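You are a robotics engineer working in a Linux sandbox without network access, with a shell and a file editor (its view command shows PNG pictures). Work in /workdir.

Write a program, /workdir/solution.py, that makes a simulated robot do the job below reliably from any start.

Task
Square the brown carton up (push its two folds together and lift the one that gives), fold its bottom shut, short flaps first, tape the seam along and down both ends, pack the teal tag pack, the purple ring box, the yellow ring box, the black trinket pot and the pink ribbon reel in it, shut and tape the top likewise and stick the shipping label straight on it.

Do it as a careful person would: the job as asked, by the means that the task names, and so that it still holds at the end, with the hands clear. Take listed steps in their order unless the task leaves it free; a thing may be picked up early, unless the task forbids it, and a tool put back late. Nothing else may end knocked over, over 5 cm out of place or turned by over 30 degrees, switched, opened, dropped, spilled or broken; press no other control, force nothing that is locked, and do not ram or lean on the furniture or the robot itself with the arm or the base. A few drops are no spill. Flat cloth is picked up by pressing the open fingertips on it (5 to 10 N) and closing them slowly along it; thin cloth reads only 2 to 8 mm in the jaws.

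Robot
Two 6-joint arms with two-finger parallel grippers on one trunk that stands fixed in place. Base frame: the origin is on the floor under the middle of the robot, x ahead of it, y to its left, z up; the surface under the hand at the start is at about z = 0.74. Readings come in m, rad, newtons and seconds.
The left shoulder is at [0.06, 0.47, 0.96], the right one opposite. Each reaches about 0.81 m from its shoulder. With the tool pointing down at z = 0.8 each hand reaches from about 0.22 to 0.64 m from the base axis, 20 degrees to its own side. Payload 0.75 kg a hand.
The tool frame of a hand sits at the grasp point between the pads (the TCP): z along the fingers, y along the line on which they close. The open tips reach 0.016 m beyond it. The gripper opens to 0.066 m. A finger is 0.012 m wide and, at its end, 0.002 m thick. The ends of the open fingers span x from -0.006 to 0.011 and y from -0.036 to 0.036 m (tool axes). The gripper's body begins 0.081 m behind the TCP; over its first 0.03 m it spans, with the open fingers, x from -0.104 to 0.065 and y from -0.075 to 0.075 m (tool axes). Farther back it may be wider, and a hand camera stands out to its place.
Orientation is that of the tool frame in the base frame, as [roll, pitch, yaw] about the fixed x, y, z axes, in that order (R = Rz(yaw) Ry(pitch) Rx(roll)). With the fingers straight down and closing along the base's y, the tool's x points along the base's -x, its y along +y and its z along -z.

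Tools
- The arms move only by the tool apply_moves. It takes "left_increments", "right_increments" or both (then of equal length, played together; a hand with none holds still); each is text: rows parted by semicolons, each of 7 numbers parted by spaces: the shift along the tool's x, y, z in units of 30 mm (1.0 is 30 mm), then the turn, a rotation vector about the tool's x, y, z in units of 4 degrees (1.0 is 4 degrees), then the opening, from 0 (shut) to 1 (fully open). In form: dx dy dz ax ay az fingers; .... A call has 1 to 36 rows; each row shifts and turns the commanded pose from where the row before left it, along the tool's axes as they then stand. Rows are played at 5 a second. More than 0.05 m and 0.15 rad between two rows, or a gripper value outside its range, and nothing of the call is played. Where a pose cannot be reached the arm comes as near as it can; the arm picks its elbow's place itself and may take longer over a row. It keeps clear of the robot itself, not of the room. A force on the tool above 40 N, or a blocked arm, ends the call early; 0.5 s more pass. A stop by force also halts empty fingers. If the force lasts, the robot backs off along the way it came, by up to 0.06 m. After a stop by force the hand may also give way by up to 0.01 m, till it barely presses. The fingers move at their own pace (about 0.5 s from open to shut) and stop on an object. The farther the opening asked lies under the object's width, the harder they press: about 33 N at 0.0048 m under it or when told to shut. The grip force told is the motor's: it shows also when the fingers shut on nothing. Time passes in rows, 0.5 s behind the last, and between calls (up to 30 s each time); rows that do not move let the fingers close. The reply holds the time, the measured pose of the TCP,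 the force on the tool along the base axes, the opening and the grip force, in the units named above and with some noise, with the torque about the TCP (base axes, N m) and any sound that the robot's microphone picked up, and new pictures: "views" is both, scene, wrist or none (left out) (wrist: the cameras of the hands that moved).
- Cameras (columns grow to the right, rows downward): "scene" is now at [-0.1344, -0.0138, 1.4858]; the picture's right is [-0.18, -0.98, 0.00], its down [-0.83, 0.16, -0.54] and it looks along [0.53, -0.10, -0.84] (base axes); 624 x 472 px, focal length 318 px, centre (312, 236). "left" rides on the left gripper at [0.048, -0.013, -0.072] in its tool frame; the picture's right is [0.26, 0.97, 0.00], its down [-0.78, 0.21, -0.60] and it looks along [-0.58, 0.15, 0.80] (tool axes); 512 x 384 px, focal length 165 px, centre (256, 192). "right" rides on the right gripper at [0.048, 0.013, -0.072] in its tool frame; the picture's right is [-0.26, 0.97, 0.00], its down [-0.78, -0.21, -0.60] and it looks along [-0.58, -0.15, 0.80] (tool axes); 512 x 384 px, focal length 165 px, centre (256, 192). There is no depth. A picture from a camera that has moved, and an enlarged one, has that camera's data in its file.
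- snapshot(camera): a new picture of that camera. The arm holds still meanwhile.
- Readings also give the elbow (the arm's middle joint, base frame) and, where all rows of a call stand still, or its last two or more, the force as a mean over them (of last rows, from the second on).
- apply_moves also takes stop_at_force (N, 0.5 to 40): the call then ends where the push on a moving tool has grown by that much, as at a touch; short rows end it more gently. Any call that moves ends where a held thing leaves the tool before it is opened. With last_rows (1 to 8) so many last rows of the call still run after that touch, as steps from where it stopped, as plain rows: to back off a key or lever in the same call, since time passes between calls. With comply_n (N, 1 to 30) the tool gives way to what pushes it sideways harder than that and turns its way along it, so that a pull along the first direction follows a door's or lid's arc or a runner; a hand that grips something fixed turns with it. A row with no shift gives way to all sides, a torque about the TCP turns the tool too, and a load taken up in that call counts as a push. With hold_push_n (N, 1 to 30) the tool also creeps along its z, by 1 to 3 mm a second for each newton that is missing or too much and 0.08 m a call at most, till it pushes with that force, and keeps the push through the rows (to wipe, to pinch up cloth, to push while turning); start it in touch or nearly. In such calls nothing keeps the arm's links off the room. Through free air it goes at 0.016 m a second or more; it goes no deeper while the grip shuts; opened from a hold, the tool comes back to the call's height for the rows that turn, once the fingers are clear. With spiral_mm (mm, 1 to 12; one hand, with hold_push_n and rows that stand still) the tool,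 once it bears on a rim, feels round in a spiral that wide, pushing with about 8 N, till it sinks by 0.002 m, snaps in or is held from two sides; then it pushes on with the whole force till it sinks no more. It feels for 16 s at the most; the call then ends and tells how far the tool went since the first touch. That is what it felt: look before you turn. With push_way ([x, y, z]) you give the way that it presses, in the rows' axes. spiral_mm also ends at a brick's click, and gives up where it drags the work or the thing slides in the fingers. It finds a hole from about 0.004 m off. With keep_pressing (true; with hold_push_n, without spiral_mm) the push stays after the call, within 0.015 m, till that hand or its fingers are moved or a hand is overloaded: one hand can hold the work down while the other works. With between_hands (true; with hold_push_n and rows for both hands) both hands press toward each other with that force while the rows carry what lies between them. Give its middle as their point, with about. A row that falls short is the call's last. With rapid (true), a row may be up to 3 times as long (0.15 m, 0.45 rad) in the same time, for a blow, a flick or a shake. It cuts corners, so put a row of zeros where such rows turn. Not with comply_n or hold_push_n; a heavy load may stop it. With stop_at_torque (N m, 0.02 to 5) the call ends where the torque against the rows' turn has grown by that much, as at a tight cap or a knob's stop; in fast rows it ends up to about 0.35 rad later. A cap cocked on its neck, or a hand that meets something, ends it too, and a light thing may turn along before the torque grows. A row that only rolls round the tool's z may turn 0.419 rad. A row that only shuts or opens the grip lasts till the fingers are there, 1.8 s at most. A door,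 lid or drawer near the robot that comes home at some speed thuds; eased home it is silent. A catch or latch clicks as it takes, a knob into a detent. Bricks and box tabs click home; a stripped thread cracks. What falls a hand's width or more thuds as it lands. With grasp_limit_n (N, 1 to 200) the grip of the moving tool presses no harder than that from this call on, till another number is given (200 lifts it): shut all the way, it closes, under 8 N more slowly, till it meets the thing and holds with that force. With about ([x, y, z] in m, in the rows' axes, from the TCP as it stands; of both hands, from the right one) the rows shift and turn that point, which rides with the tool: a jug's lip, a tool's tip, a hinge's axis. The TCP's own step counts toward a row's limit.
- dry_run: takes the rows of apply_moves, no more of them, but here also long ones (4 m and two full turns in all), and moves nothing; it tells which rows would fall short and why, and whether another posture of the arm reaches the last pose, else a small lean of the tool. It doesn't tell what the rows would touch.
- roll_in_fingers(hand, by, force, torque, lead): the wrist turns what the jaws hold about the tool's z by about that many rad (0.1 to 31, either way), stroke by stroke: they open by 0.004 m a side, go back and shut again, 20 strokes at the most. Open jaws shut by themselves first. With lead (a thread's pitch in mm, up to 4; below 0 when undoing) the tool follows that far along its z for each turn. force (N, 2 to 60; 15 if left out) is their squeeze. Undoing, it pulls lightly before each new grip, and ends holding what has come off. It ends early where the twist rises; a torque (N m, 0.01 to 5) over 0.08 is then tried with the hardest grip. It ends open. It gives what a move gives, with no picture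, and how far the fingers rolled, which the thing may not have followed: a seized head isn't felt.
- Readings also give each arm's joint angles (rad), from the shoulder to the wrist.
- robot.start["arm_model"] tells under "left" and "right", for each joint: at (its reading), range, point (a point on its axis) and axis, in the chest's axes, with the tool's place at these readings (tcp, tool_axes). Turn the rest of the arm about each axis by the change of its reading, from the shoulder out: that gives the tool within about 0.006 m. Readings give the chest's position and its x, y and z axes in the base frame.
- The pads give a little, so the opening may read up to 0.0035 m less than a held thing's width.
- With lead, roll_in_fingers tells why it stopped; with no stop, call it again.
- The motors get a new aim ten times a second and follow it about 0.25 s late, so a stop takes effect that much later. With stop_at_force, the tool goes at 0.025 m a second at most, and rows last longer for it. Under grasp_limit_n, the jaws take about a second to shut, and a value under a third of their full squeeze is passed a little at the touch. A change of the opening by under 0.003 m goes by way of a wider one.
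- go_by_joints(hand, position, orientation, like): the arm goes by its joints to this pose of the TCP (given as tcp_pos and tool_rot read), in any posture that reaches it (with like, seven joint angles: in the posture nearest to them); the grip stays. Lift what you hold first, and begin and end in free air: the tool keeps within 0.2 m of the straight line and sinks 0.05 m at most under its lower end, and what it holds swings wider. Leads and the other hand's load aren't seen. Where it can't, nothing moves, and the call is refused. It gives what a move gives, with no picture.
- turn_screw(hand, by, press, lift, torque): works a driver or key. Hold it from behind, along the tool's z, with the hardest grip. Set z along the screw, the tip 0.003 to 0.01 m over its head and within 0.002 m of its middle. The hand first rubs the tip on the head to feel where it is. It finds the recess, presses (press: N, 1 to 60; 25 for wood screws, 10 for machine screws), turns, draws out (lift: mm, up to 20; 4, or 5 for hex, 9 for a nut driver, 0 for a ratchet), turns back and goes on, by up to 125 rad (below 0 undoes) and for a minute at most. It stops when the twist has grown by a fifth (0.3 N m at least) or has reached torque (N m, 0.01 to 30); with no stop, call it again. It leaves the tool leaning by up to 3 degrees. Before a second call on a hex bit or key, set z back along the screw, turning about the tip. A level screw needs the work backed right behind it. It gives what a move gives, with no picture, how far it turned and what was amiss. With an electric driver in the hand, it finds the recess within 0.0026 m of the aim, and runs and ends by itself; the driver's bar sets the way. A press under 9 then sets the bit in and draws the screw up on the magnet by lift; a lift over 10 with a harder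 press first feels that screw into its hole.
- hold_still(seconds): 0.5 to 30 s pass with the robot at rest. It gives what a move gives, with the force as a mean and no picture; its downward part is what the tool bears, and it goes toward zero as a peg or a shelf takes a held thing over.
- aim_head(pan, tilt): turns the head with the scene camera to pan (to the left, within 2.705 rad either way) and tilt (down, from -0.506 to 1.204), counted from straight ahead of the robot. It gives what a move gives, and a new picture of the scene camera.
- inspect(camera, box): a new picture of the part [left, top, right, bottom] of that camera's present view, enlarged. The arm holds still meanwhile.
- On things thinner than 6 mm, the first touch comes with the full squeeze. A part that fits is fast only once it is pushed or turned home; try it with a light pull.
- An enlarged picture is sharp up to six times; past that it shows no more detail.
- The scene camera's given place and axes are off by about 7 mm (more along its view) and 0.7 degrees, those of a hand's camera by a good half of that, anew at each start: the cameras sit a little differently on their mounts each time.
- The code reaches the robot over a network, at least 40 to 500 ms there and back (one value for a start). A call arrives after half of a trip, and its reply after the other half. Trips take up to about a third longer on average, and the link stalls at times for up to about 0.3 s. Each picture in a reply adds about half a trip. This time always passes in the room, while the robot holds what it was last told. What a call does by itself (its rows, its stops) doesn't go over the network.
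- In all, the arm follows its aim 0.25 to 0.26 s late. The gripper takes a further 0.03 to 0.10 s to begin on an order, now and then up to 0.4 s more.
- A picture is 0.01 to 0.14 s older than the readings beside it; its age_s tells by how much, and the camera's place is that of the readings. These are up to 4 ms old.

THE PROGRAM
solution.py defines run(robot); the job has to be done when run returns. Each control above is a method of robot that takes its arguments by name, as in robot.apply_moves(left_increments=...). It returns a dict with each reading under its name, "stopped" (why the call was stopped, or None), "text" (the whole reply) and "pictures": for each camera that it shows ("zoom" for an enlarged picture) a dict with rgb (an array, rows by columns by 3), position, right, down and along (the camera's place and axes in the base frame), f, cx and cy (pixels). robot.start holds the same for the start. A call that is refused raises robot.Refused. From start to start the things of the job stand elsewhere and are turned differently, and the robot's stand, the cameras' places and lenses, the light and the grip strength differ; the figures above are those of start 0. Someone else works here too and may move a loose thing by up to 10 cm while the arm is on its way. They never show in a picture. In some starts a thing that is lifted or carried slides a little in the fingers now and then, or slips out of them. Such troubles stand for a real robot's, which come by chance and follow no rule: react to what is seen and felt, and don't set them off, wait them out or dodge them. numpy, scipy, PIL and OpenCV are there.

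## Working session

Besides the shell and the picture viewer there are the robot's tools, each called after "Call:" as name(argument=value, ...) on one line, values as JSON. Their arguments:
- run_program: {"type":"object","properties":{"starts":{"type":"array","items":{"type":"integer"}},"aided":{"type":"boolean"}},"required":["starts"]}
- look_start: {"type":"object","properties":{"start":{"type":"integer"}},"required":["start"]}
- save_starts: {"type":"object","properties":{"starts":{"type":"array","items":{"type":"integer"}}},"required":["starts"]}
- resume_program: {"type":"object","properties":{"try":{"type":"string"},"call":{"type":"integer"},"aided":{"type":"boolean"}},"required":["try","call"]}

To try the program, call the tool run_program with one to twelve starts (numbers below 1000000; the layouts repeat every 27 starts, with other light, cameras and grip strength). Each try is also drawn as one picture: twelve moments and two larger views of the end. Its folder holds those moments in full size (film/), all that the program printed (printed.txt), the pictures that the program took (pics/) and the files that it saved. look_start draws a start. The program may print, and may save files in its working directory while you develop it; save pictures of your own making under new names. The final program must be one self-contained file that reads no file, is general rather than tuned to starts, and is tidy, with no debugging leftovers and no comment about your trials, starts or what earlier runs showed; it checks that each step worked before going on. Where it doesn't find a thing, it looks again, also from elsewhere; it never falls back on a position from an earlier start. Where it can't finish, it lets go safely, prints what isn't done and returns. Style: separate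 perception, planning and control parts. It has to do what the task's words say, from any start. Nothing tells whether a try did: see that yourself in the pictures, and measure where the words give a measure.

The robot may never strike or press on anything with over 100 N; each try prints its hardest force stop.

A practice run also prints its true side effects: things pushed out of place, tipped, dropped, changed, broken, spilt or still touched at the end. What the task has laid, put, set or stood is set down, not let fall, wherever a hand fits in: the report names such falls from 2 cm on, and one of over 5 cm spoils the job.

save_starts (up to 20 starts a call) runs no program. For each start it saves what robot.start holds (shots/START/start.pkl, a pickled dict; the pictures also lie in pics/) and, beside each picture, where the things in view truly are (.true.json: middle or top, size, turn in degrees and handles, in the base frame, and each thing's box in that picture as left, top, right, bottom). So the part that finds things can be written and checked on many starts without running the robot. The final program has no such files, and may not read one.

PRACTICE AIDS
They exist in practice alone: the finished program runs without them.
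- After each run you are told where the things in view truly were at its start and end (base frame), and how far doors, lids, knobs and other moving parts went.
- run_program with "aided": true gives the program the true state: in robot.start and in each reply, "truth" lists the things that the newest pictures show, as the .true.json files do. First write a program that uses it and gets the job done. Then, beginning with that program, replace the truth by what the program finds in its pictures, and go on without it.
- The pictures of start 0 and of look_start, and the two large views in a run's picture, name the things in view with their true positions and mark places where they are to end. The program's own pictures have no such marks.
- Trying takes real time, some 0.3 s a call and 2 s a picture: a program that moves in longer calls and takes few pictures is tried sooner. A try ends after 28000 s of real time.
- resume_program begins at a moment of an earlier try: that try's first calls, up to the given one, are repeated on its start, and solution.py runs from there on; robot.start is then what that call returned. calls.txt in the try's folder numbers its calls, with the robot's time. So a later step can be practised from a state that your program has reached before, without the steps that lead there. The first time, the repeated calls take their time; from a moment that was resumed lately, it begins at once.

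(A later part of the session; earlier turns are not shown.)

View /workdir/runs/086_start16/film.png

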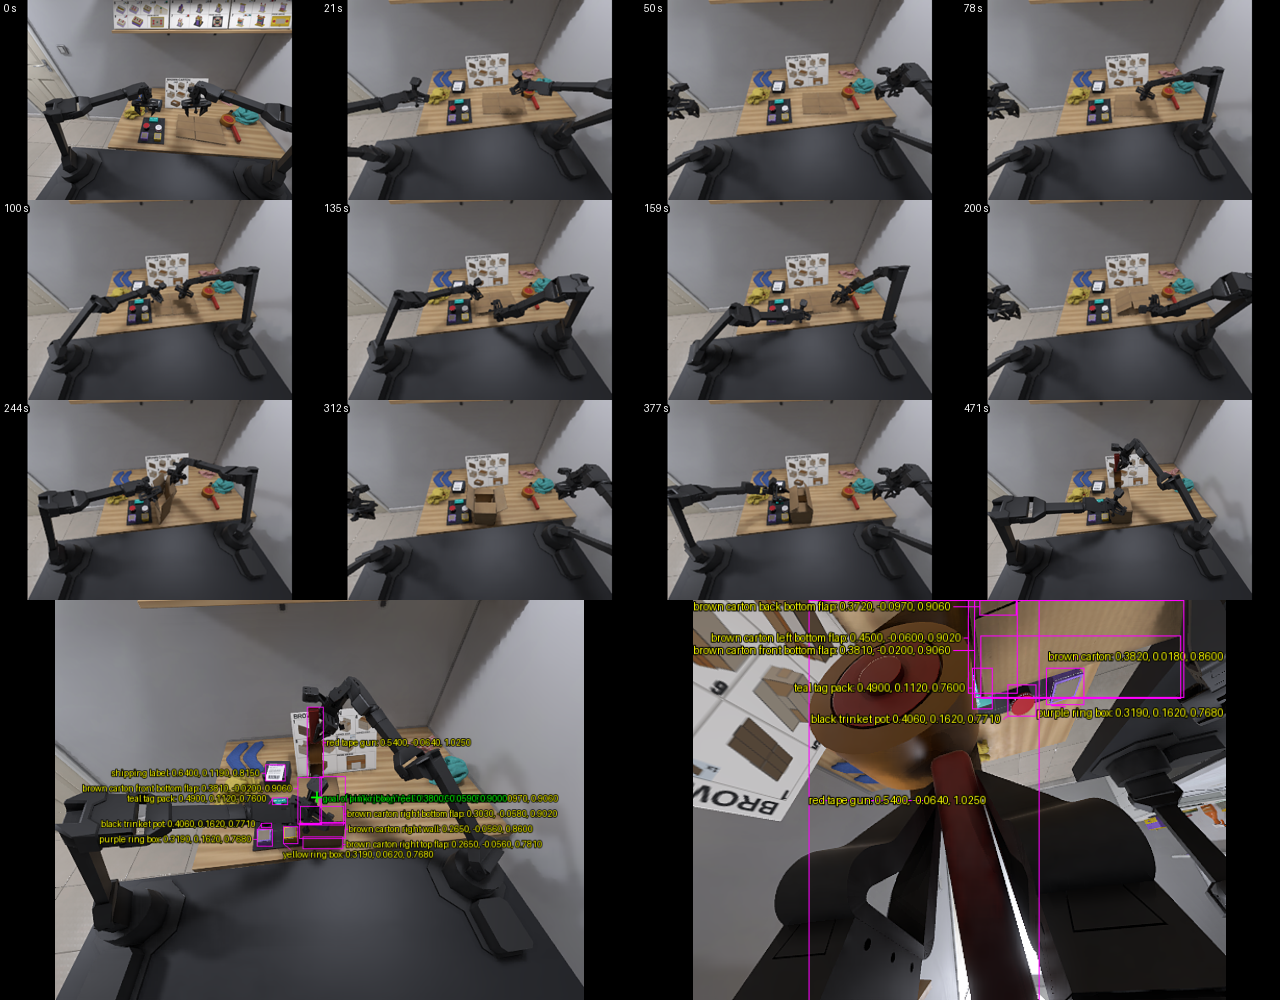

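```bash
cd /workdir; grep -h "ASTRAY #490" runs/086_start14/log.txt | sed 's/array//g' | cut -c1-600; W=170 ./lg 086 14 "step 11" "gun$" | head -24; echo; W=170 ./lg 086 15 | grep -B8 -A8 "does not go down"; echo; grep -h -E "\[closed\] r" runs/086_start*/log.txt runs/082_start*/log.txt| cut -c1-140
```

```text
  ASTRAY #490 range(0, 18) {'left': (([-0.85,  0.76,  1.4 , -1.35,  0.62,  1.78]), ([-0.76,  0.71,  1.45, -1.57,  0.71,  1.98]), ([ 0.418, -0.047,  0.894]), ([1.1, 0.5, 0.3]))} [] ['seal2019', 'fold2067', 'close2051', 'move425']
== step 11 call 461 t 1025 
  SEE upright 0.365 -0.258 0 sh92 fl [-56  78 -52 -41] q0.63 | err [-1. -4.  2.] btf=-55 ltf=-24 bw=92 lw=88 bbf=90 lbf=90 rtf=-33
  pinch [2.3, 2.6]
== step 11 call 472 t 1050 
  SEE upright 0.386 -0.102 1 sh92 fl [-61  73 -52 -33] q0.65 | err [-0. -5.  2.] btf=-51 ltf=-24 bw=92
  [creased] l e[-1. -4.  5.] F[-2.  5.  3.] w0.0 | r e[4. 1. 7.] F[-6. -5.  6.] w0.0 rtf=117 ltf=117 rw=88 lw=88 lbf=90 rbf=90 bw=92 bbf=90
== step 11 call 481 t 1084 
  SEE upright 0.384 -0.101 -2 sh92 fl [-59  72 -53  70] q0.68 | err [ 1. -4.  2.] btf=-51 bw=92
  [wedged] r e[-0. -2. -1.] F[-4. -1. 14.] w37.2 bw=92 ftf=-56 btf=-51 bbf=90 ltf=88 rtf=72 rbf=90 fbf=90
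  ASTRAY #490 range(0, 18) {'left': (array([-0.85,  0.76,  1.4 , -1.35,  0.62,  1.78]), array([-0.76,  0.71,  1.45, -1.57,  0.71,  1.98]), array([ 0.418, -0.047,  0.894])
Trying again, as a move ended early: stopped in row 18 (left hand): the force on the tool passed its limit at 44 N (the readings are from after the stop); the commanded p
== step 11 call 491 t 1113 
  SEE upright 0.410 -0.130 -3 sh93 fl [ -1  91 -53  65] q0.68 | err [-1. -3.  2.] btf=-51 bw=93
  pinch [2.5, 2.5]
== step 11 call 508 t 1151 
  SEE upright 0.381 -0.100 -0 sh93 fl [-24  71 -59  65] q0.64 | err [ 0. -4.  2.] btf=-57
  [creased] l e[ 4. -3.  2.] F[-0.  3.  2.] w0.0 | r e[3. 0. 5.] F[-6. -4.  7.] w0.0 rtf=117 ltf=119 lw=87 rw=87 lbf=90 rbf=90 bw=93 bbf=90
== step 11 call 517 t 1186 
  SEE upright 0.383 -0.099 0 sh93 fl [-24  72 -58  70] q0.67 | err [ 1. -5.  2.] btf=-57 bw=93
  [wedged] r e[-3. -3. -8.] F[ 0. -0.  3.] w44.8 bw=93 ftf=-23 bbf=90 btf=-57 ltf=101 rtf=89 lbf=90 fbf=90
  [closed] l e[ 2. -2.  0.] F[-2.  1. 16.] w65.9 ftf=90 bw=93 bbf=90 btf=-57 rtf=91 ltf=102 lbf=90 fbf=90
  [closed] r e[ 1. -4.  1.] F[-2. -2.  9.] w65.5 btf=90 ftf=90 rtf=90 bw=93 ltf=90 fbf=90 bbf=90 rw=87
  MISS left 0.02 [ 0.3036 -0.0959  0.9255] [ 0.3144 -0.0849  0.9132]
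  [straddled] l e[ 7.  6. -4.] F[ 1. -0. 23.] w65.8 ltf=90 lw=87 ftf=90 btf=90 lbf=90 bw=93 fbf=90 bbf=90

  SEE upended 0.357 -0.086 0 sh91 fl [-36   2 -59 -18] q0.66 | err [ 5. -6. -0.] bbf=-52 bw=89
== step 3 call 114 t 258 
  SEE upended 0.357 -0.086 0 sh91 fl [-36   2 -55 -18] q0.67 | err [ 5. -6. -0.] bbf=-52 bw=89
  [creased] l e[-4. -5.  7.] F[-1. -0.  5.] w0.0 | r e[ 5. -0.  6.] F[-2. -2.  3.] w0.2 rbf=121 lbf=120 rw=88 lw=88 bw=92 fbf=-36 bbf=-52
== step 3 call 123 t 300 
  SEE upended 0.359 -0.089 -7 sh88 fl [-37  72 -58  70] q0.68 | err [ 5. -6. -0.] bbf=-52 bw=92
  [wedged] r e[-2. -2. -9.] F[1. 0. 2.] w38.3 bw=92 fbf=-36 bbf=-52 rbf=95 lbf=92 rw=88 lw=88
  [closed] l e[ 9.  2. 31.] F[-6. 16. 31.] w66.2 fbf=42 bw=93 rbf=103 lbf=98 bbf=-52 rw=87 btf=7 lw=87
Trying again, as the left flap does not go down.
== step 3 call 134 t 332 
  SEE upended 0.360 -0.118 -7 sh87 fl [ 11  72 -62  86] q0.67 | err [ 4. -5. -0.] bbf=-52 bw=92 rbf=72 rw=88
  pinch [2.7, 2.7]
== step 3 call 151 t 379 
  SEE upended 0.362 -0.108 0 sh89 fl [-36  73 -58  70] q0.69 | err [ 4. -7. -0.] bbf=-57 bw=91 rbf=72 rw=89
  [creased] l e[ 1. -2.  3.] F[-0.  4.  2.] w0.1 | r e[2. 3. 2.] F[-4. -1.  2.] w0.0 rbf=122 lbf=122 rw=88 lw=88 bw=92 fbf=-35
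== step 3 call 160 t 417 
  SEE upended 0.363 -0.108 0 sh89 fl [-36  74 -58  22] q0.65 | err [ 4. -7. -0.] bbf=-57 bw=92 rbf=73 rw=88

  [closed] r e[3. 1. 3.] F[-1. -2. 15.] w65.1 bbf=90 fbf=90 lbf=90 bw=93 rbf=90 lw=87 rw=87 btf=-6
  [closed] r e[ 1. -4.  1.] F[-2. -2.  9.] w65.5 btf=90 ftf=90 rtf=90 bw=93 ltf=90 fbf=90 bbf=90 rw=87
  [closed] r e[2. 2. 2.] F[-1. -2. 15.] w65.9 bbf=90 fbf=90 rbf=90 bw=92 lbf=90 rw=88 lw=88 btf=-3
  [closed] r e[ 0. -2.  0.] F[-2. -2.  8.] w65.9 ftf=90 btf=90 ltf=90 rtf=90 bw=92 fbf=90 bbf=90 lw=88
  [closed] r e[ 6.  3. 14.] F[-7. -9. 26.] w66.0 bbf=76 fbf=90 rbf=90 lbf=90 bw=93 rw=87 lw=87 ftf=19
  [closed] r e[4. 2. 4.] F[-1. -2. 16.] w66.0 bbf=90 fbf=90 rbf=90 bw=92 lbf=90 rw=88 lw=88 btf=-6
  [closed] r e[2. 0. 2.] F[-3. -2. 16.] w65.8 bbf=90 fbf=90 bw=93 rbf=90 lbf=90 rw=87 lw=87 btf=-2
  [closed] r e[ 2. -2.  1.] F[-1. -0.  9.] w65.6 ftf=90 btf=90 ltf=90 rtf=90 bw=92 fbf=90 bbf=90 lw=88
  [closed] r e[ 3. -1.  3.] F[-1. -2. 15.] w66.0 bbf=90 fbf=90 bw=93 lbf=90 rbf=90 lw=87 rw=87 btf=-5
  [closed] r e[ 3. -1.  2.] F[-1. -2.  8.] w66.0 ftf=90 btf=90 rtf=90 bw=93 ltf=90 fbf=90 bbf=90 rw=87
  [closed] r e[4. 2. 3.] F[-0. -2. 14.] w65.3 bbf=90 fbf=90 bw=92 lbf=90 rbf=90 lw=88 rw=88 ftf=17
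  [closed] r e[ 1. -2.  2.] F[-2. -2.  8.] w66.0 ftf=90 btf=90 rtf=90 ltf=90 bw=92 fbf=90 bbf=90 rw=88
  [closed] r e[4. 1. 2.] F[-1. -0. 16.] w66.0 bbf=90 fbf=90 rbf=90 bw=93 lbf=90 rw=87 lw=87 btf=-4
  [closed] r e[1. 1. 1.] F[-1. -2. 11.] w65.8 ftf=90 btf=90 ltf=90 rtf=90 bw=92 fbf=90 bbf=90 lw=88
  [closed] r e[1. 2. 2.] F[-2. -1. 14.] w66.0 bbf=90 fbf=90 lbf=90 bw=93 rbf=90 lw=87 rw=87 btf=-2
  [closed] r e[4. 0. 3.] F[-1. -2. 15.] w65.5 bbf=90 fbf=90 rbf=90 bw=93 lbf=90 rw=87 lw=87 btf=-3
  [closed] r e[ 2. -2.  1.] F[-2. -2.  8.] w66.0 ftf=90 btf=90 rtf=90 bw=92 ltf=90 fbf=90 bbf=90 rw=88
  [closed] r e[ 5. -1.  3.] F[-1. -2. 14.] w65.8 bbf=90 fbf=90 rbf=90 bw=93 lbf=90 rw=87 lw=87 btf=-4
  [closed] r e[3. 1. 2.] F[-1. -1. 14.] w65.8 bbf=90 fbf=90 rbf=90 bw=93 lbf=90 rw=87 lw=87
  [closed] r e[ 1. -1. -0.] F[-2. -2. 12.] w65.7 ftf=90 btf=90 ltf=90 rtf=90 bw=93 fbf=90 bbf=90 lw=87
  [closed] r e[4. 0. 0.] F[-2. -0. 12.] w65.7 btf=90 ftf=90 rtf=90 bw=93 ltf=90 bbf=90 fbf=90 rw=87
  [closed] r e[4. 1. 3.] F[-0. -2. 17.] w65.9 bbf=90 fbf=90 bw=92 rbf=90 lbf=90 rw=88 lw=88
  [closed] r e[ 4. -2.  1.] F[-1. -1.  8.] w66.0 ftf=90 btf=90 rtf=90 bw=92 ltf=90 fbf=90 bbf=90 rw=88
  [closed] r e[ 6. -0.  3.] F[-1. -2. 16.] w65.9 bbf=90 fbf=90 bw=93 lbf=90 rbf=90 lw=87 rw=87 btf=-4
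  [closed] r e[ 2. -3.  1.] F[-3. -1. 10.] w66.3 ftf=90 btf=90 rtf=90 ltf=90 bw=93 fbf=90 bbf=90 rw=87
  [closed] r e[3. 1. 2.] F[-2. -2. 16.] w66.0 bbf=90 fbf=90 bw=93 lbf=90 rbf=90 lw=87 rw=87 ftf=17
  [closed] r e[ 3. -4.  1.] F[-2. -2.  8.] w65.9 btf=90 ftf=90 bw=92 rtf=90 ltf=90 fbf=90 bbf=90 rw=88
  [closed] r e[2. 1. 2.] F[-0. -2. 14.] w65.8 bbf=90 fbf=90 bw=93 rbf=90 lbf=90 rw=87 lw=87 btf=-4
  [closed] r e[ 0. -1.  2.] F[-2. -2.  9.] w66.1 ftf=90 btf=90 rtf=90 ltf=90 bw=92 fbf=90 bbf=90 rw=88
  [closed] r e[3. 1. 2.] F[-1. -3. 16.] w65.5 bbf=90 fbf=90 bw=91 rbf=90 lbf=90 rw=89 lw=89
  [closed] r e[ 3. -3.  2.] F[-1. -2. 10.] w65.8 ftf=90 btf=90 ltf=90 rtf=90 bw=92 fbf=90 bbf=90 lw=88
  [closed] r e[ 2. -1.  0.] F[-1. -1. 11.] w65.8 ftf=90 btf=90 rtf=90 ltf=90 bw=92 fbf=90 bbf=90 lw=88
  [closed] r e[ 5. -2.  4.] F[-1. -2. 15.] w65.7 bbf=90 fbf=90 lbf=90 bw=93 rbf=90 lw=87 rw=87 ftf=8
  [closed] r e[ 1. -5.  1.] F[-1. -1.  7.] w66.0 btf=90 ftf=90 rtf=90 bw=92 ltf=90 fbf=90 bbf=90 rw=88
  [closed] r e[4. 0. 3.] F[-1. -2. 15.] w65.6 bbf=90 fbf=90 bw=93 rbf=90 lbf=90 rw=87 lw=87 btf=-4
  [closed] r e[-3.  5.  8.] F[-1. -3. 16.] w65.9 btf=81 ftf=90 ltf=90 rtf=90 bw=92 fbf=90 bbf=90 rw=88
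  [closed] r e[ 4.  0. 11.] F[-5. -9. 24.] w65.8 bbf=80 fbf=90 rbf=90 lbf=90 bw=92 rw=88 lw=88 ftf=14
  [closed] r e[ 0. -1.  2.] F[-2. -1.  8.] w65.6 ftf=90 btf=90 ltf=90 rtf=90 bw=92 fbf=90 bbf=90 lw=88
  [closed] r e[ 3. -1.  2.] F[-0.  0.  8.] w66.0 ftf=90 btf=90 ltf=90 bw=92 rtf=90 fbf=90 bbf=90 lw=88
  [closed] r e[ 4. -0.  2.] F[-2. -1. 10.] w65.9 ftf=90 btf=90 ltf=90 rtf=90 bw=92 fbf=90 bbf=90 lw=88
  [closed] r e[5. 0. 2.] F[ 0. -1. 10.] w65.8 ftf=90 btf=90 ltf=90 rtf=90 bw=92 fbf=90 bbf=90 rw=88
  [closed] r e[ 1. -0.  2.] F[ 1. -0.  9.] w66.1 ftf=90 btf=90 ltf=90 rtf=90 bw=92 fbf=90 bbf=90 lw=88
  [closed] r e[ 3. -1.  2.] F[-1. -1. 10.] w65.9 ftf=90 btf=90 ltf=90 rtf=90 bw=92 fbf=90 bbf=90 lw=88
  [closed] r e[ 4. -1.  1.] F[ 1. -1. 10.] w65.9 ftf=90 btf=90 ltf=90 rtf=90 bw=93 fbf=90 bbf=90 lw=87
  [closed] r e[ 3. -1.  2.] F[-1. -1. 10.] w65.8 ftf=90 btf=90 ltf=90 rtf=90 bw=93 fbf=90 bbf=90 lw=87
  [closed] r e[3. 1. 3.] F[-1. -2. 17.] w66.0 bbf=90 fbf=90 rbf=90 bw=93 lbf=90 rw=87 lw=87 btf=-3
  [closed] r e[ 1. -1.  1.] F[-1. -1.  9.] w65.8 ftf=90 btf=90 ltf=90 rtf=90 bw=92 fbf=90 bbf=90 lw=88
  [closed] r e[3. 3. 3.] F[-2. -1. 16.] w66.0 bbf=90 fbf=90 lbf=90 bw=93 rbf=90 lw=87 rw=87 btf=-4
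  [closed] r e[ 5. -1.  2.] F[-1. -1.  9.] w66.1 ftf=90 btf=90 rtf=90 ltf=90 bw=92 fbf=90 bbf=90 rw=88
  [closed] r e[3. 1. 1.] F[-0. -1. 12.] w65.9 bbf=90 fbf=90 lbf=90 bw=92 rbf=90 lw=88 rw=88 ftf=18
  [closed] r e[ 1. -6. -0.] F[-2. -2.  5.] w65.9 ftf=90 btf=90 ltf=90 rtf=90 bw=93 fbf=90 bbf=90 lw=87
  [closed] r e[ 2. -1.  0.] F[-2. -2. 14.] w65.9 ftf=90 btf=90 ltf=90 rtf=90 bw=93 fbf=90 bbf=90 lw=87
```

```bash
cd /workdir; wc -l src/*.py; cat build.py
```

```text
   233 src/a_geom.py
   234 src/b_control.py
   217 src/c_cameras.py
   204 src/d_edges.py
   296 src/e_things.py
   356 src/m_plan.py
    61 src/n_gun.py
   921 src/p_job.py
   171 src/z_dev.py
  2693 total
#!/usr/bin/env python3
"""build.py exp/x.py [runs/NNN/ck_tag.pkl]  -> solution.py (dev build)"""
import sys,glob,base64
src=''.join(open(f).read() for f in sorted(glob.glob('/workdir/src/*.py')))
res=None
if len(sys.argv)>2:
    res=base64.b64encode(open(glob.glob(sys.argv[2])[0],'rb').read()).decode()
src+='\nRESUME = %r\n'%res+open(sys.argv[1]).read()
open('/workdir/solution.py','w').write(src)
compile(src,'solution.py','exec')
```

```bash
cd /workdir; sed -n 1,420p src/p_job.py
```

```text
# ======================================================================================
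# The job
# ======================================================================================

def both(pose, hands=HANDS):
    return {hand: pose(hand) for hand in hands}


class Job:
    """Each step looks at the work and says whether it is done; if not, it takes the next action toward that."""

    def __init__(self, robot):
        self.driver = Driver(robot)
        self.eyes = Eyes(self.driver)
        self.carton = Carton('lying', 0.42, -0.12, rad(-90), 2)
        self.goods = {}  # by name, the frames of those that are not yet packed
        self.board = self.label = self.gun = self.places = None
        self.gun_aside = np.zeros(3)  # how far the tape gun has been laid out of the way
        self.gun_stowed = True  # False from going for the tape gun until it's laid back
        self.roller = None  # while the tape gun is held
        self.held = None  # while a good is held: the hand, the good and the grip that it was taken with
        self.doubted = None  # where the last look before a grip did not show the good
        self.creased = False  # whether the upper short flaps have been folded far in
        self.peeled = False  # whether the left hand holds the label
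        self.pressed = False  # whether the label has been pressed down

    def steps(self):
        packing = [('pack the ' + good.name, lambda good=good: self.pack(good), 8) for good in GOODS]
        return [('calibrate the cameras', self.calibrate, 3), ('find the things', self.survey, 2),
                ('square the carton up', self.square_up, 12), ('shut and tape the bottom', self.seal, 12),
                ('turn the carton over', self.turn_over, 10), ('open the top', self.open_top, 7), *packing,
                ('shut and tape the top', self.seal, 12), ('stick the label on', self.stick_label, 5),
                ('put the tape gun back', self.stow_gun, 4)]

    @property
    def closing(self):
        return self.places.closing[self.carton.stance]

    def persist(self, step, rounds):
        for _ in range(rounds):
            try:
                self.mark()  # DEV
                if step():
                    return True
            except Trouble as trouble:
                print('Trying again, as %s.' % trouble)
                if not self.withdraw():
                    break
        return False

    # ---- Getting out of the way, and looking ----

    def park(self, hands=HANDS):
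        self.driver.glide(both(lambda hand: PARKED * MIRROR[hand], hands))

    def clear_off(self, hands=HANDS):
        """Draw the hands back along their fingers, lift them over the work and park them."""
        def way(hand):
            arm = self.driver.arms[hand]
            if np.abs(arm.posture - PARKED * MIRROR[hand]).max() < 0.1:
                return [arm.posture]
            back = arm.model.carried(arm.posture, -0.05 * arm.aim.R[:, 2])
            return [back, arm.model.carried(back, max(0, 1.02 - arm.model.tool(back).p[2]) * Z), PARKED * MIRROR[hand]]

        self.driver.glide(both(way, hands))

    def withdraw(self):
        """Put back what is held, let go of the carton and park. Says whether that was done."""
        for _ in range(3):
            try:
                if self.roller:
                    self.put_gun_back()
                if self.held:
                    self.put_good_back()
                for hand, arm in self.driver.arms.items():
                    if arm.opening < 0.03 and not (hand == 'left' and self.peeled):
                        self.driver.grip(hand, min(OPEN, max(0.035, arm.width + 0.012)))
                self.clear_off()
                return True
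            except Trouble as trouble:
                print('Withdrawing again, as %s.' % trouble)
        return False

    def views(self, point, radius, hands=HANDS):
        """Pictures of a place: as things stand, then with the free hands out of the way, then from those hands."""
        yield self.eyes.zoom(point, radius)
        if hands:
            self.clear_off(hands)
        yield self.eyes.zoom(point, radius + 0.05)
        for hand in hands:
            self.driver.glide({hand: SURVEY[2 if SIDE[hand] * point[1] < 0.3 else 0] * MIRROR[hand]})
            picture = self.eyes.look(hand)
            self.park([hand])
            yield picture

    def see(self, thing, centre, reach, hands=HANDS):
        floor = self.floor if isinstance(thing, Good) else lambda point: centre[2]
        for picture in self.views(centre + thing.height * Z, reach + 0.06, hands):
            frame, quality = thing.find(picture, centre, reach, floor)
            if quality > thing.sure_fit:
                return frame
        raise Trouble('the %s is not to be seen' % thing.name)

    def floor(self, point):
        on_board = self.board is None or np.all(np.abs(self.board.local(point)[:2]) < BOARD_HALF[:2])
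        return TABLE + BOARD_HEIGHT * on_board

    def see_carton(self, *others, free=HANDS):
        """Look for the carton as it is expected, then farther around and also as the others."""
        expected = self.carton
        found, quality = find_carton(self.eyes.zoom(expected.mouth.p, 0.2), [expected], 0.03, rad(10))
        if quality < 0.52 or not found.is_at(expected.place, 0.025, 12):
            for picture in self.views(expected.walls.p, 0.3, free):
                found, quality = find_carton(picture, [expected, *others], 0.16, rad(45))
                if quality > 0.4:
                    found, quality = max((found, quality), find_carton(self.eyes.zoom(found.mouth.p, 0.2), [found], 0.01, 0.05),
                                         key=lambda result: result[1])
                if quality > 0.45:
                    break
            else:
                raise Trouble('the carton is not to be seen')
        self.carton = found
        self.told(found, quality)  # DEV
        return found

    def confirm_carton(self):
        """With the hands about to touch the carton, make sure that it's still where it was seen."""
        now = carton_now(self.eyes.zoom(self.carton.mouth.p, 0.27), self.carton)
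        if not now.is_at(self.carton.place, 0.012, 5):
            self.carton = now
            raise Trouble('the carton is no longer where it was seen')

    def calibrate(self):
        self.eyes.aim_head(-0.12, 0.88)
        shots = []
        for posture in SURVEY:
            self.driver.glide(both(lambda hand: posture * MIRROR[hand]))
            self.driver.call('hold_still', seconds=0.5)
            shots += [self.eyes.raw(hand) for hand in HANDS]
        self.park()
        for point, radius in (((0.7, -0.1, 0.87), 0.17), ((0.47, 0.17, 0.77), 0.17), ((0.45, -0.3, 0.76), 0.22)):
            shots.append(self.eyes.raw('scene', self.eyes.box_around(vec(*point), radius)))
        return self.eyes.learn(shots) < 0.012

    def survey(self):
        self.goods = {good.name: self.see(good, vec(0.42, 0.16, TABLE), 0.18) for good in GOODS}
        middle = np.mean([frame.p for frame in self.goods.values()], 0)
        for picture in self.views(middle, 0.2):
            board, quality = fit_rigid(Edges(picture), BOARD, level(*middle[:2], 0), 0.05, math.pi / 2)
            if quality > 0.45:
                self.board, self.places = board, Places(board)
                self.label = self.see(LABEL, vec(0.62, 0.15, TABLE + FEEDER_HEIGHT), 0.16)
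                self.gun = self.see(GUN, vec(0.5, -0.5, TABLE), 0.2)
                return True
        raise Trouble('the board is not to be seen')

    # ---- Squaring the carton up ----

    def square_up(self):
        if not self.stow_gun():
            return False
        other = Carton('upended', *self.places.shearing.p[:2], 0, 35) if self.carton.stance == 'lying' else \
            Carton('lying', 0, 0, 0, 30).at(self.places.flat)
        carton = self.see_carton(other)
        if carton.stance == 'upended':
            if abs(carton.shear - 90) < 7:
                return True
            self.pinch()
            self.shear()
        elif carton.shear > 23 and carton.is_at(self.places.flat.shifted(0.04 * X), 0.06, 20):
            self.stand_up()
            self.see_carton(free=[])
            self.pinch(['left'])
            self.shear()
        elif carton.shear > 9 and carton.is_at(self.places.flat, 0.05, 20):
            self.squeeze()
        elif self.places.gun_shift(self.gun).any() and not self.gun_aside.any():
            self.take_gun()
            self.put_gun_back(self.places.gun_shift(self.gun))
        elif not self.places.is_laid_out(carton.place) or set(self.drag_holds()) - set(self.eyes.calibration.touches):
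            self.drag()
        elif carton.far > -12:
            self.bend_flap()
        else:
            self.lift_fold()
        return False

    def drag_holds(self):
        return drag_holds(self.carton.place, self.places.flat, self.surroundings())

    def drag(self):
        """Slide the flat carton to the work place under the finger tips; their height on it refines the calibration."""
        d, start, goal = self.driver, self.carton.place, self.places.flat
        holds = self.drag_holds()
        spots = {hand: drag_spot(x) for hand, (x, _) in holds.items()}
        if 'right' not in holds:
            raise Trouble('the carton is out of reach')
        if 'left' not in holds:
            goal = start.shifted(goal.at(drag_spot(-0.06)) - start.at(drag_spot(-0.06)))

        def tips(sheet, up=0.0):
            return both(lambda hand: drag_pose(sheet, hand, *holds[hand], up), holds)

        d.glide({hand: [tips(start, 0.12)[hand], tips(start, 0.04)[hand]] for hand in holds}, opening=SHUT)
        self.confirm_carton()
        ways = both(lambda hand: np.linalg.norm(goal.at(spots[hand]) - start.at(spots[hand])) + 0.005, holds)
        press = both(lambda hand: -(4 + 7.5 * ways[hand] / max(ways.values())) * Z, holds)
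        d.go(tips(start, 0.012), speed=0.08)
        d.move(tips(start), speed=0.05)
        d.move(tips(start), push=press)
        ends = both(lambda hand: goal.at(start.local(d.arms[hand].pose.p)), holds)
        aims = tips(goal)
        for _ in range(3):
            d.move(aims, push=press, speed=0.05, rest=1)
            print('  short', [((ends[h] - d.arms[h].pose.p) * 1000).round() for h in holds])  # DEV
            aims = both(lambda hand: aims[hand].shifted((ends[hand] - d.arms[hand].pose.p) * (1, 1, 0)), holds)
        d.move(tips(goal), push=press, speed=0.05, rest=1)
        self.show('dragged', holds)  # DEV
        touches = both(lambda hand: (d.arms[hand].read_joints, lowest_spot(d.arms[hand].pose.R), goal.at(spots[hand])[2]), holds)
        print('  touch', {h: round(1000 * (d.arms[h].pose.at(t[1])[2] - t[2]), 1) for h, t in touches.items()}, holds)  # DEV
        d.go(tips(goal, 0.05))
        self.carton = self.carton.at(goal)
        if self.carton.shear <= 9:
            self.eyes.calibration.touches.update(touches)
            self.eyes.refit()

    def slip_under_flap(self, sheet):
        """Feel with the right hand's lower finger for the gap between the two layers of flaps."""
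        d = self.driver
        for up in (0, 0.0015, -0.0015, 0.003):
            for radius in (0.085, 0.08):
                d.go({'right': flap_scoop(sheet, radius, up=up)}, speed=0.04, rest=1)
            d.move({'right': flap_scoop(sheet, 0.064, up=up)}, speed=0.025, rest=1)
            self.show('under %s' % up, ['right'])  # DEV
            if (d.right.aim.p - d.right.pose.p) @ sheet.R[:, 1] < 0.007:
                return
        raise Trouble('the finger does not get under the flap')

    def bend_flap(self):
        """Bend the upper left flap up, so that the one under it can be held down."""
        d, sheet = self.driver, self.carton.place
        (x, y, lean), _ = roomiest('left', WALL_PINS, self.surroundings(), 0.04, lambda *pin: [wall_pin(sheet, *pin, up) for up in (0.04, 0)])
        flap = sheet.shifted((x + 0.025) / 2 * sheet.R[:, 0])
        print('  pin', x, lean, _)  # DEV
        d.glide({'left': wall_pin(sheet, -0.09, y, lean, 0.13), 'right': flap_scoop(flap, 0.09, up=0.1, x=0.05)}, opening={'left': 0.04, 'right': OPEN})
        d.go({'left': wall_pin(sheet, x, y, lean, 0.04), 'right': flap_scoop(flap, 0.09, up=0.054)})
        self.confirm_carton()
        d.go({'left': wall_pin(sheet, x, y, lean, 0.016), 'right': flap_scoop(flap, 0.09, up=0.014)}, speed=0.08)
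        d.move({'left': wall_pin(sheet, x, y, lean)}, speed=0.05)
        d.move({'left': wall_pin(sheet, x, y, lean)}, push={'left': -14 * Z})
        self.slip_under_flap(flap)
        d.move({'right': [flap_scoop(flap, 0.06, angle) for angle in (8, 25, 45, 60)]}, speed=0.05, rest=5)
        d.move({'right': [flap_scoop(flap, 0.06, 45), flap_scoop(flap, 0.065, 25), flap_scoop(flap, 0.095, 10)]}, speed=0.05)
        d.go({'left': wall_pin(sheet, x - 0.015, y, lean, 0.11), 'right': flap_scoop(flap, 0.095, up=0.06, x=0.04)})
        self.park(['right'])
        self.carton = self.carton.but(far=-20)

    def lift_fold(self):
        """Hold the lower layer down and lift the right fold, which gives, out of the dead flat."""
        d, sheet = self.driver, self.carton.place
        pinned = sheet.shifted(0.012 * self.places.stretch * Y)
        d.glide({'left': [flap_pin(pinned, -0.135, 0.12), flap_pin(pinned, -0.135, 0.05)],
                 'right': [fold_scoop(sheet, 0.16, up=0.12), fold_scoop(sheet, 0.162, up=0.05)]},
                opening={'left': SHUT, 'right': OPEN})
        self.confirm_carton()
        d.go({'left': flap_pin(pinned, -0.135, 0.012), 'right': fold_scoop(sheet, 0.162, up=0.012)}, speed=0.06)
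        d.go({'left': flap_pin(pinned, -0.128, 0.004), 'right': fold_scoop(sheet, 0.162, up=0.004)}, speed=0.04)
        d.move({'left': [flap_pin(pinned, -0.11, 0.004), flap_pin(pinned, -0.11, 0)]}, speed=0.04)
        d.move({'left': flap_pin(pinned, -0.11, 0)}, push={'left': -16 * Z})
        d.go({'right': fold_scoop(sheet, 0.16)}, speed=0.03, rest=1)
        d.move({'right': fold_scoop(sheet, 0.145)}, speed=0.04)
        self.show('under', ['right'])  # DEV
        arc = ((0.145, 5), (0.143, 10), (0.139, 20), (0.136, 35), (0.136, 50))
        d.move({'right': [fold_scoop(sheet, *spot) for spot in arc]}, speed=0.05)
        self.show('lifted')  # DEV
        d.move({'right': [fold_scoop(sheet, 0.136, angle) for angle in (35, 20)]}, speed=0.05)
        d.move({'right': [fold_scoop(sheet, 0.14, 8), fold_scoop(sheet, 0.17, up=0.027, lean=35)]}, speed=0.06)
        d.go({'left': [flap_pin(pinned, -0.14, 0.012), flap_pin(pinned, -0.14, 0.1)], 'right': fold_scoop(sheet, 0.19, up=0.09, lean=10)})
        self.carton = self.carton.but(shear=16)

    def squeeze(self):
        """Push the two folds together until the carton is square, and let it spring back."""
        d, sheet, rest = self.driver, self.carton.place.shifted(-0.018 * self.places.stretch * X), self.carton.shear
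        pushes = {'left': left_fold_push, 'right': right_fold_push}

        def push(hand, shear):
            return pushes[hand](sheet.shifted(np.interp(shear, (30, 60), (0, 1)) * self.places.slide), shear)

        d.glide({'left': [left_fold_push(sheet, rest, 0.013, 0.12), left_fold_push(sheet, rest, 0.013, 0.05)],
                 'right': [right_fold_push(sheet, rest, 0.015).shifted(up * Z) for up in (0.09, 0.05)]}, opening={'left': SHUT, 'right': 0.044})
        self.confirm_carton()
        d.go({'left': left_fold_push(sheet, rest, 0.01, 0.001), 'right': right_fold_push(sheet, rest, 0.012)}, speed=0.05)
        for force, shears in ((3, [rest]), (5, [rest + 5, 30, 45]), (2, [60, 75, 84] + [84] * 8 + [75, 60, 45]), (0, [30])):
            d.move(both(lambda hand: [push(hand, shear) for shear in shears]),
                   speed=0.06, push=both(lambda hand: SIDE[hand] * force * sheet.R[:, 0]))
        aside = right_fold_push(sheet, 30, 0.02)
        d.go({'left': [left_fold_push(sheet, 30, 0.01, 0.008), left_fold_push(sheet, 30, 0.015, 0.15)], 'right': [aside, aside.shifted(0.08 * Z)]})
        self.carton = self.carton.but(shear=31)

    def stand_up(self):
        """Take the lying carton by its upper long flap and stand it on its top flaps. The hand keeps its hold."""
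        d, carton = self.driver, self.carton
        grip = flap_grip(carton, 'right', 0, 33).shifted(0.002 * Z)
        before = grip.shifted(0.004 * Z - 0.037 * carton.place.R[:, 1])
        d.glide({'left': PARKED * MIRROR['left'], 'right': before.shifted(0.07 * Z)}, opening=0.05)
        self.confirm_carton()
        d.go({'right': before})
        d.go({'right': grip}, speed=0.05)
        spot = carton.mouth.local(grip.p)
        d.move({'right': [(Pose(tipped(carton, tilt).at(spot), grip.R), opening)
                          for tilt, opening in ((4, 0.03), (9, 0.016), (14, 0.007), (16, SHUT))]}, speed=0.08, rest=2)
        self.check_pinch(['right'])
        held = carton.mouth.inv() @ flap_grip(carton, 'right', 3)
        path = [mouth @ held for mouth in raising(carton, self.places.shearing)]
        d.move({'right': path}, speed=0.1, rest=3)
        self.show('hanging', ['right'])  # DEV
        d.move({'right': path[-1].shifted(-0.04 * Z)}, speed=0.05)
        self.carton = Carton('upended', 0, 0, 0, carton.shear + 4, far=carton.far).at(self.places.shearing)
        d.move({'right': path[-1].shifted(-0.007 * Z)}, speed=0.05)

    def pinch(self, hands=HANDS):
        """Take hold of the standing carton's long flaps."""
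        d, carton = self.driver, self.carton
        rests = both(lambda hand: -getattr(carton, hand))

        def way(hand, lean):
            grip = flap_grip(carton, hand, rests[hand] + 4, lean)
            out = carton.mouth.R @ vec(0, SIDE[hand] * sin(rests[hand]), cos(rests[hand]))
            return [grip.shifted(0.06 * out + 0.04 * Z + 0.04 * SIDE[hand] * Y), grip.shifted(0.055 * out), grip.shifted(0.04 * out), grip]

        def least_lean(hand):
            leans = max(28, rests[hand] + 3) + vec(0, 8, 16, 24)
            return next((lean for lean in leans if ARMS[hand].reaches(way(hand, lean))), leans[-1])

        leans = both(least_lean)
        ways = both(lambda hand: way(hand, leans[hand]), hands)
        d.glide({hand: poses[:2] for hand, poses in ways.items()}, opening=0.05)
        self.confirm_carton()
        d.go({hand: poses[2] for hand, poses in ways.items()})
        d.go({hand: poses[3] for hand, poses in ways.items()}, speed=0.06)

        def closing(hand):
            splays = np.interp((0.4, 0.68, 0.92, 1), (0, 1), (rests[hand], leans[hand] - 3))
            if hand not in hands:
                return [flap_grip(carton, hand, splay) for splay in splays]
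            return [(flap_grip(carton, hand, splay, leans[hand]), opening) for splay, opening in zip(splays, (0.03, 0.015, 0.006, SHUT))]

        d.move(both(closing), rest=2)
        self.check_pinch(HANDS)
        self.carton = carton.but(left=3 - leans['left'], right=3 - leans['right'])

    def check_pinch(self, hands):
        print('  pinch', [round(self.driver.arms[hand].width * 1000, 1) for hand in hands])  # DEV
        if not all(0.0008 < self.driver.arms[hand].width < 0.012 for hand in hands):
            raise Trouble('a flap is not in the fingers')

    def shape(self, *stages, up=0.004, **options):
        """With both long flaps pinched, take the carton through the given stages, a little off the table."""
        self.driver.move(both(lambda hand: [flap_grip(stage, hand, -getattr(stage, hand)).shifted(up * Z) for stage in stages]), **options)
        self.carton = stages[-1]

    def shear(self):
        """Shear the pinched carton well past square, as it springs back, and bring it to the closing place."""
        carton = self.carton.but(left=-25 - 8 * self.places.stretch, right=-25).at(self.places.shearing)
        peak = 152 if carton.shear < 90 else 70
        self.shape(*(carton.but(shear=shear) for shear in np.linspace(carton.shear, peak, 8)), speed=0.05, rest=24)
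        self.shape(*(carton.but(shear=shear) for shear in np.linspace(peak, 90, 5)), speed=0.05)
        self.splay(self.closing)

    def splay(self, place, left=72, right=102):
        """Bend the pinched long flaps outward, so that they stay out of the way, and leave the carton at the place."""
        start, up = self.carton, 0.09 if self.carton.stance == 'upright' else 0.004
        self.shape(start, up=up, speed=0.08)
        self.shape(start.at(self.closing), up=up, speed=0.06)
        self.shape(*(self.carton.but(left=start.left - share * (left + start.left), right=start.right - share * (right + start.right))
                     for share in np.linspace(0.2, 1, 5)), up=up, rest=12)
        eased = self.carton.but(left=-0.53 * left - 2, right=-0.53 * right - 4)
        self.shape(eased.but(left=(eased.left - left) / 2, right=(eased.right - right) / 2), eased, up=up)
        self.set_down(place, min(up, 0.03))

    def set_down(self, place, up):
        """Carry the pinched carton to the place and let go."""
        d, carton = self.driver, self.carton.at(place)
        self.shape(carton, up=up, speed=0.1)
        self.shape(carton, up=0.001, speed=0.06)
        d.move(both(lambda hand: (d.arms[hand].aim, 0.04)), rest=2)
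        d.go(both(lambda hand: d.arms[hand].aim.backed(0.06)))
        self.clear_off()

    # ---- Shutting and taping ----

    def seal(self):
        carton = self.see_carton()
        shut, placed = min(carton.left, carton.right) > 70, carton.is_at(self.closing, 0.025, 8)
        if shut and placed and self.is_taped():
            return True
        if not self.stow_gun():
            return False
        if shut and not placed:
            self.carry(carton, 0 * Z, -10, 60, 0.02)
        elif shut:
            self.driver.glide({'left': straddle(carton.mouth, 0.07)}, opening=OPEN)
            self.confirm_carton()
            self.bear_down(straddle(carton.mouth, 0))
            self.tape()
        elif max(carton.left, carton.right) > 20:
            self.fold()
            self.tape()
        elif carton.left > -15 or carton.right > -35:
            self.pinch()
            self.splay(self.closing)
        elif not placed:
            self.pinch()
            self.set_down(self.closing, 0.006)
        elif carton.near < 52 or not self.creased:
            self.crease_short_flaps()
        else:
            self.fold()
            self.tape()
        return False
```

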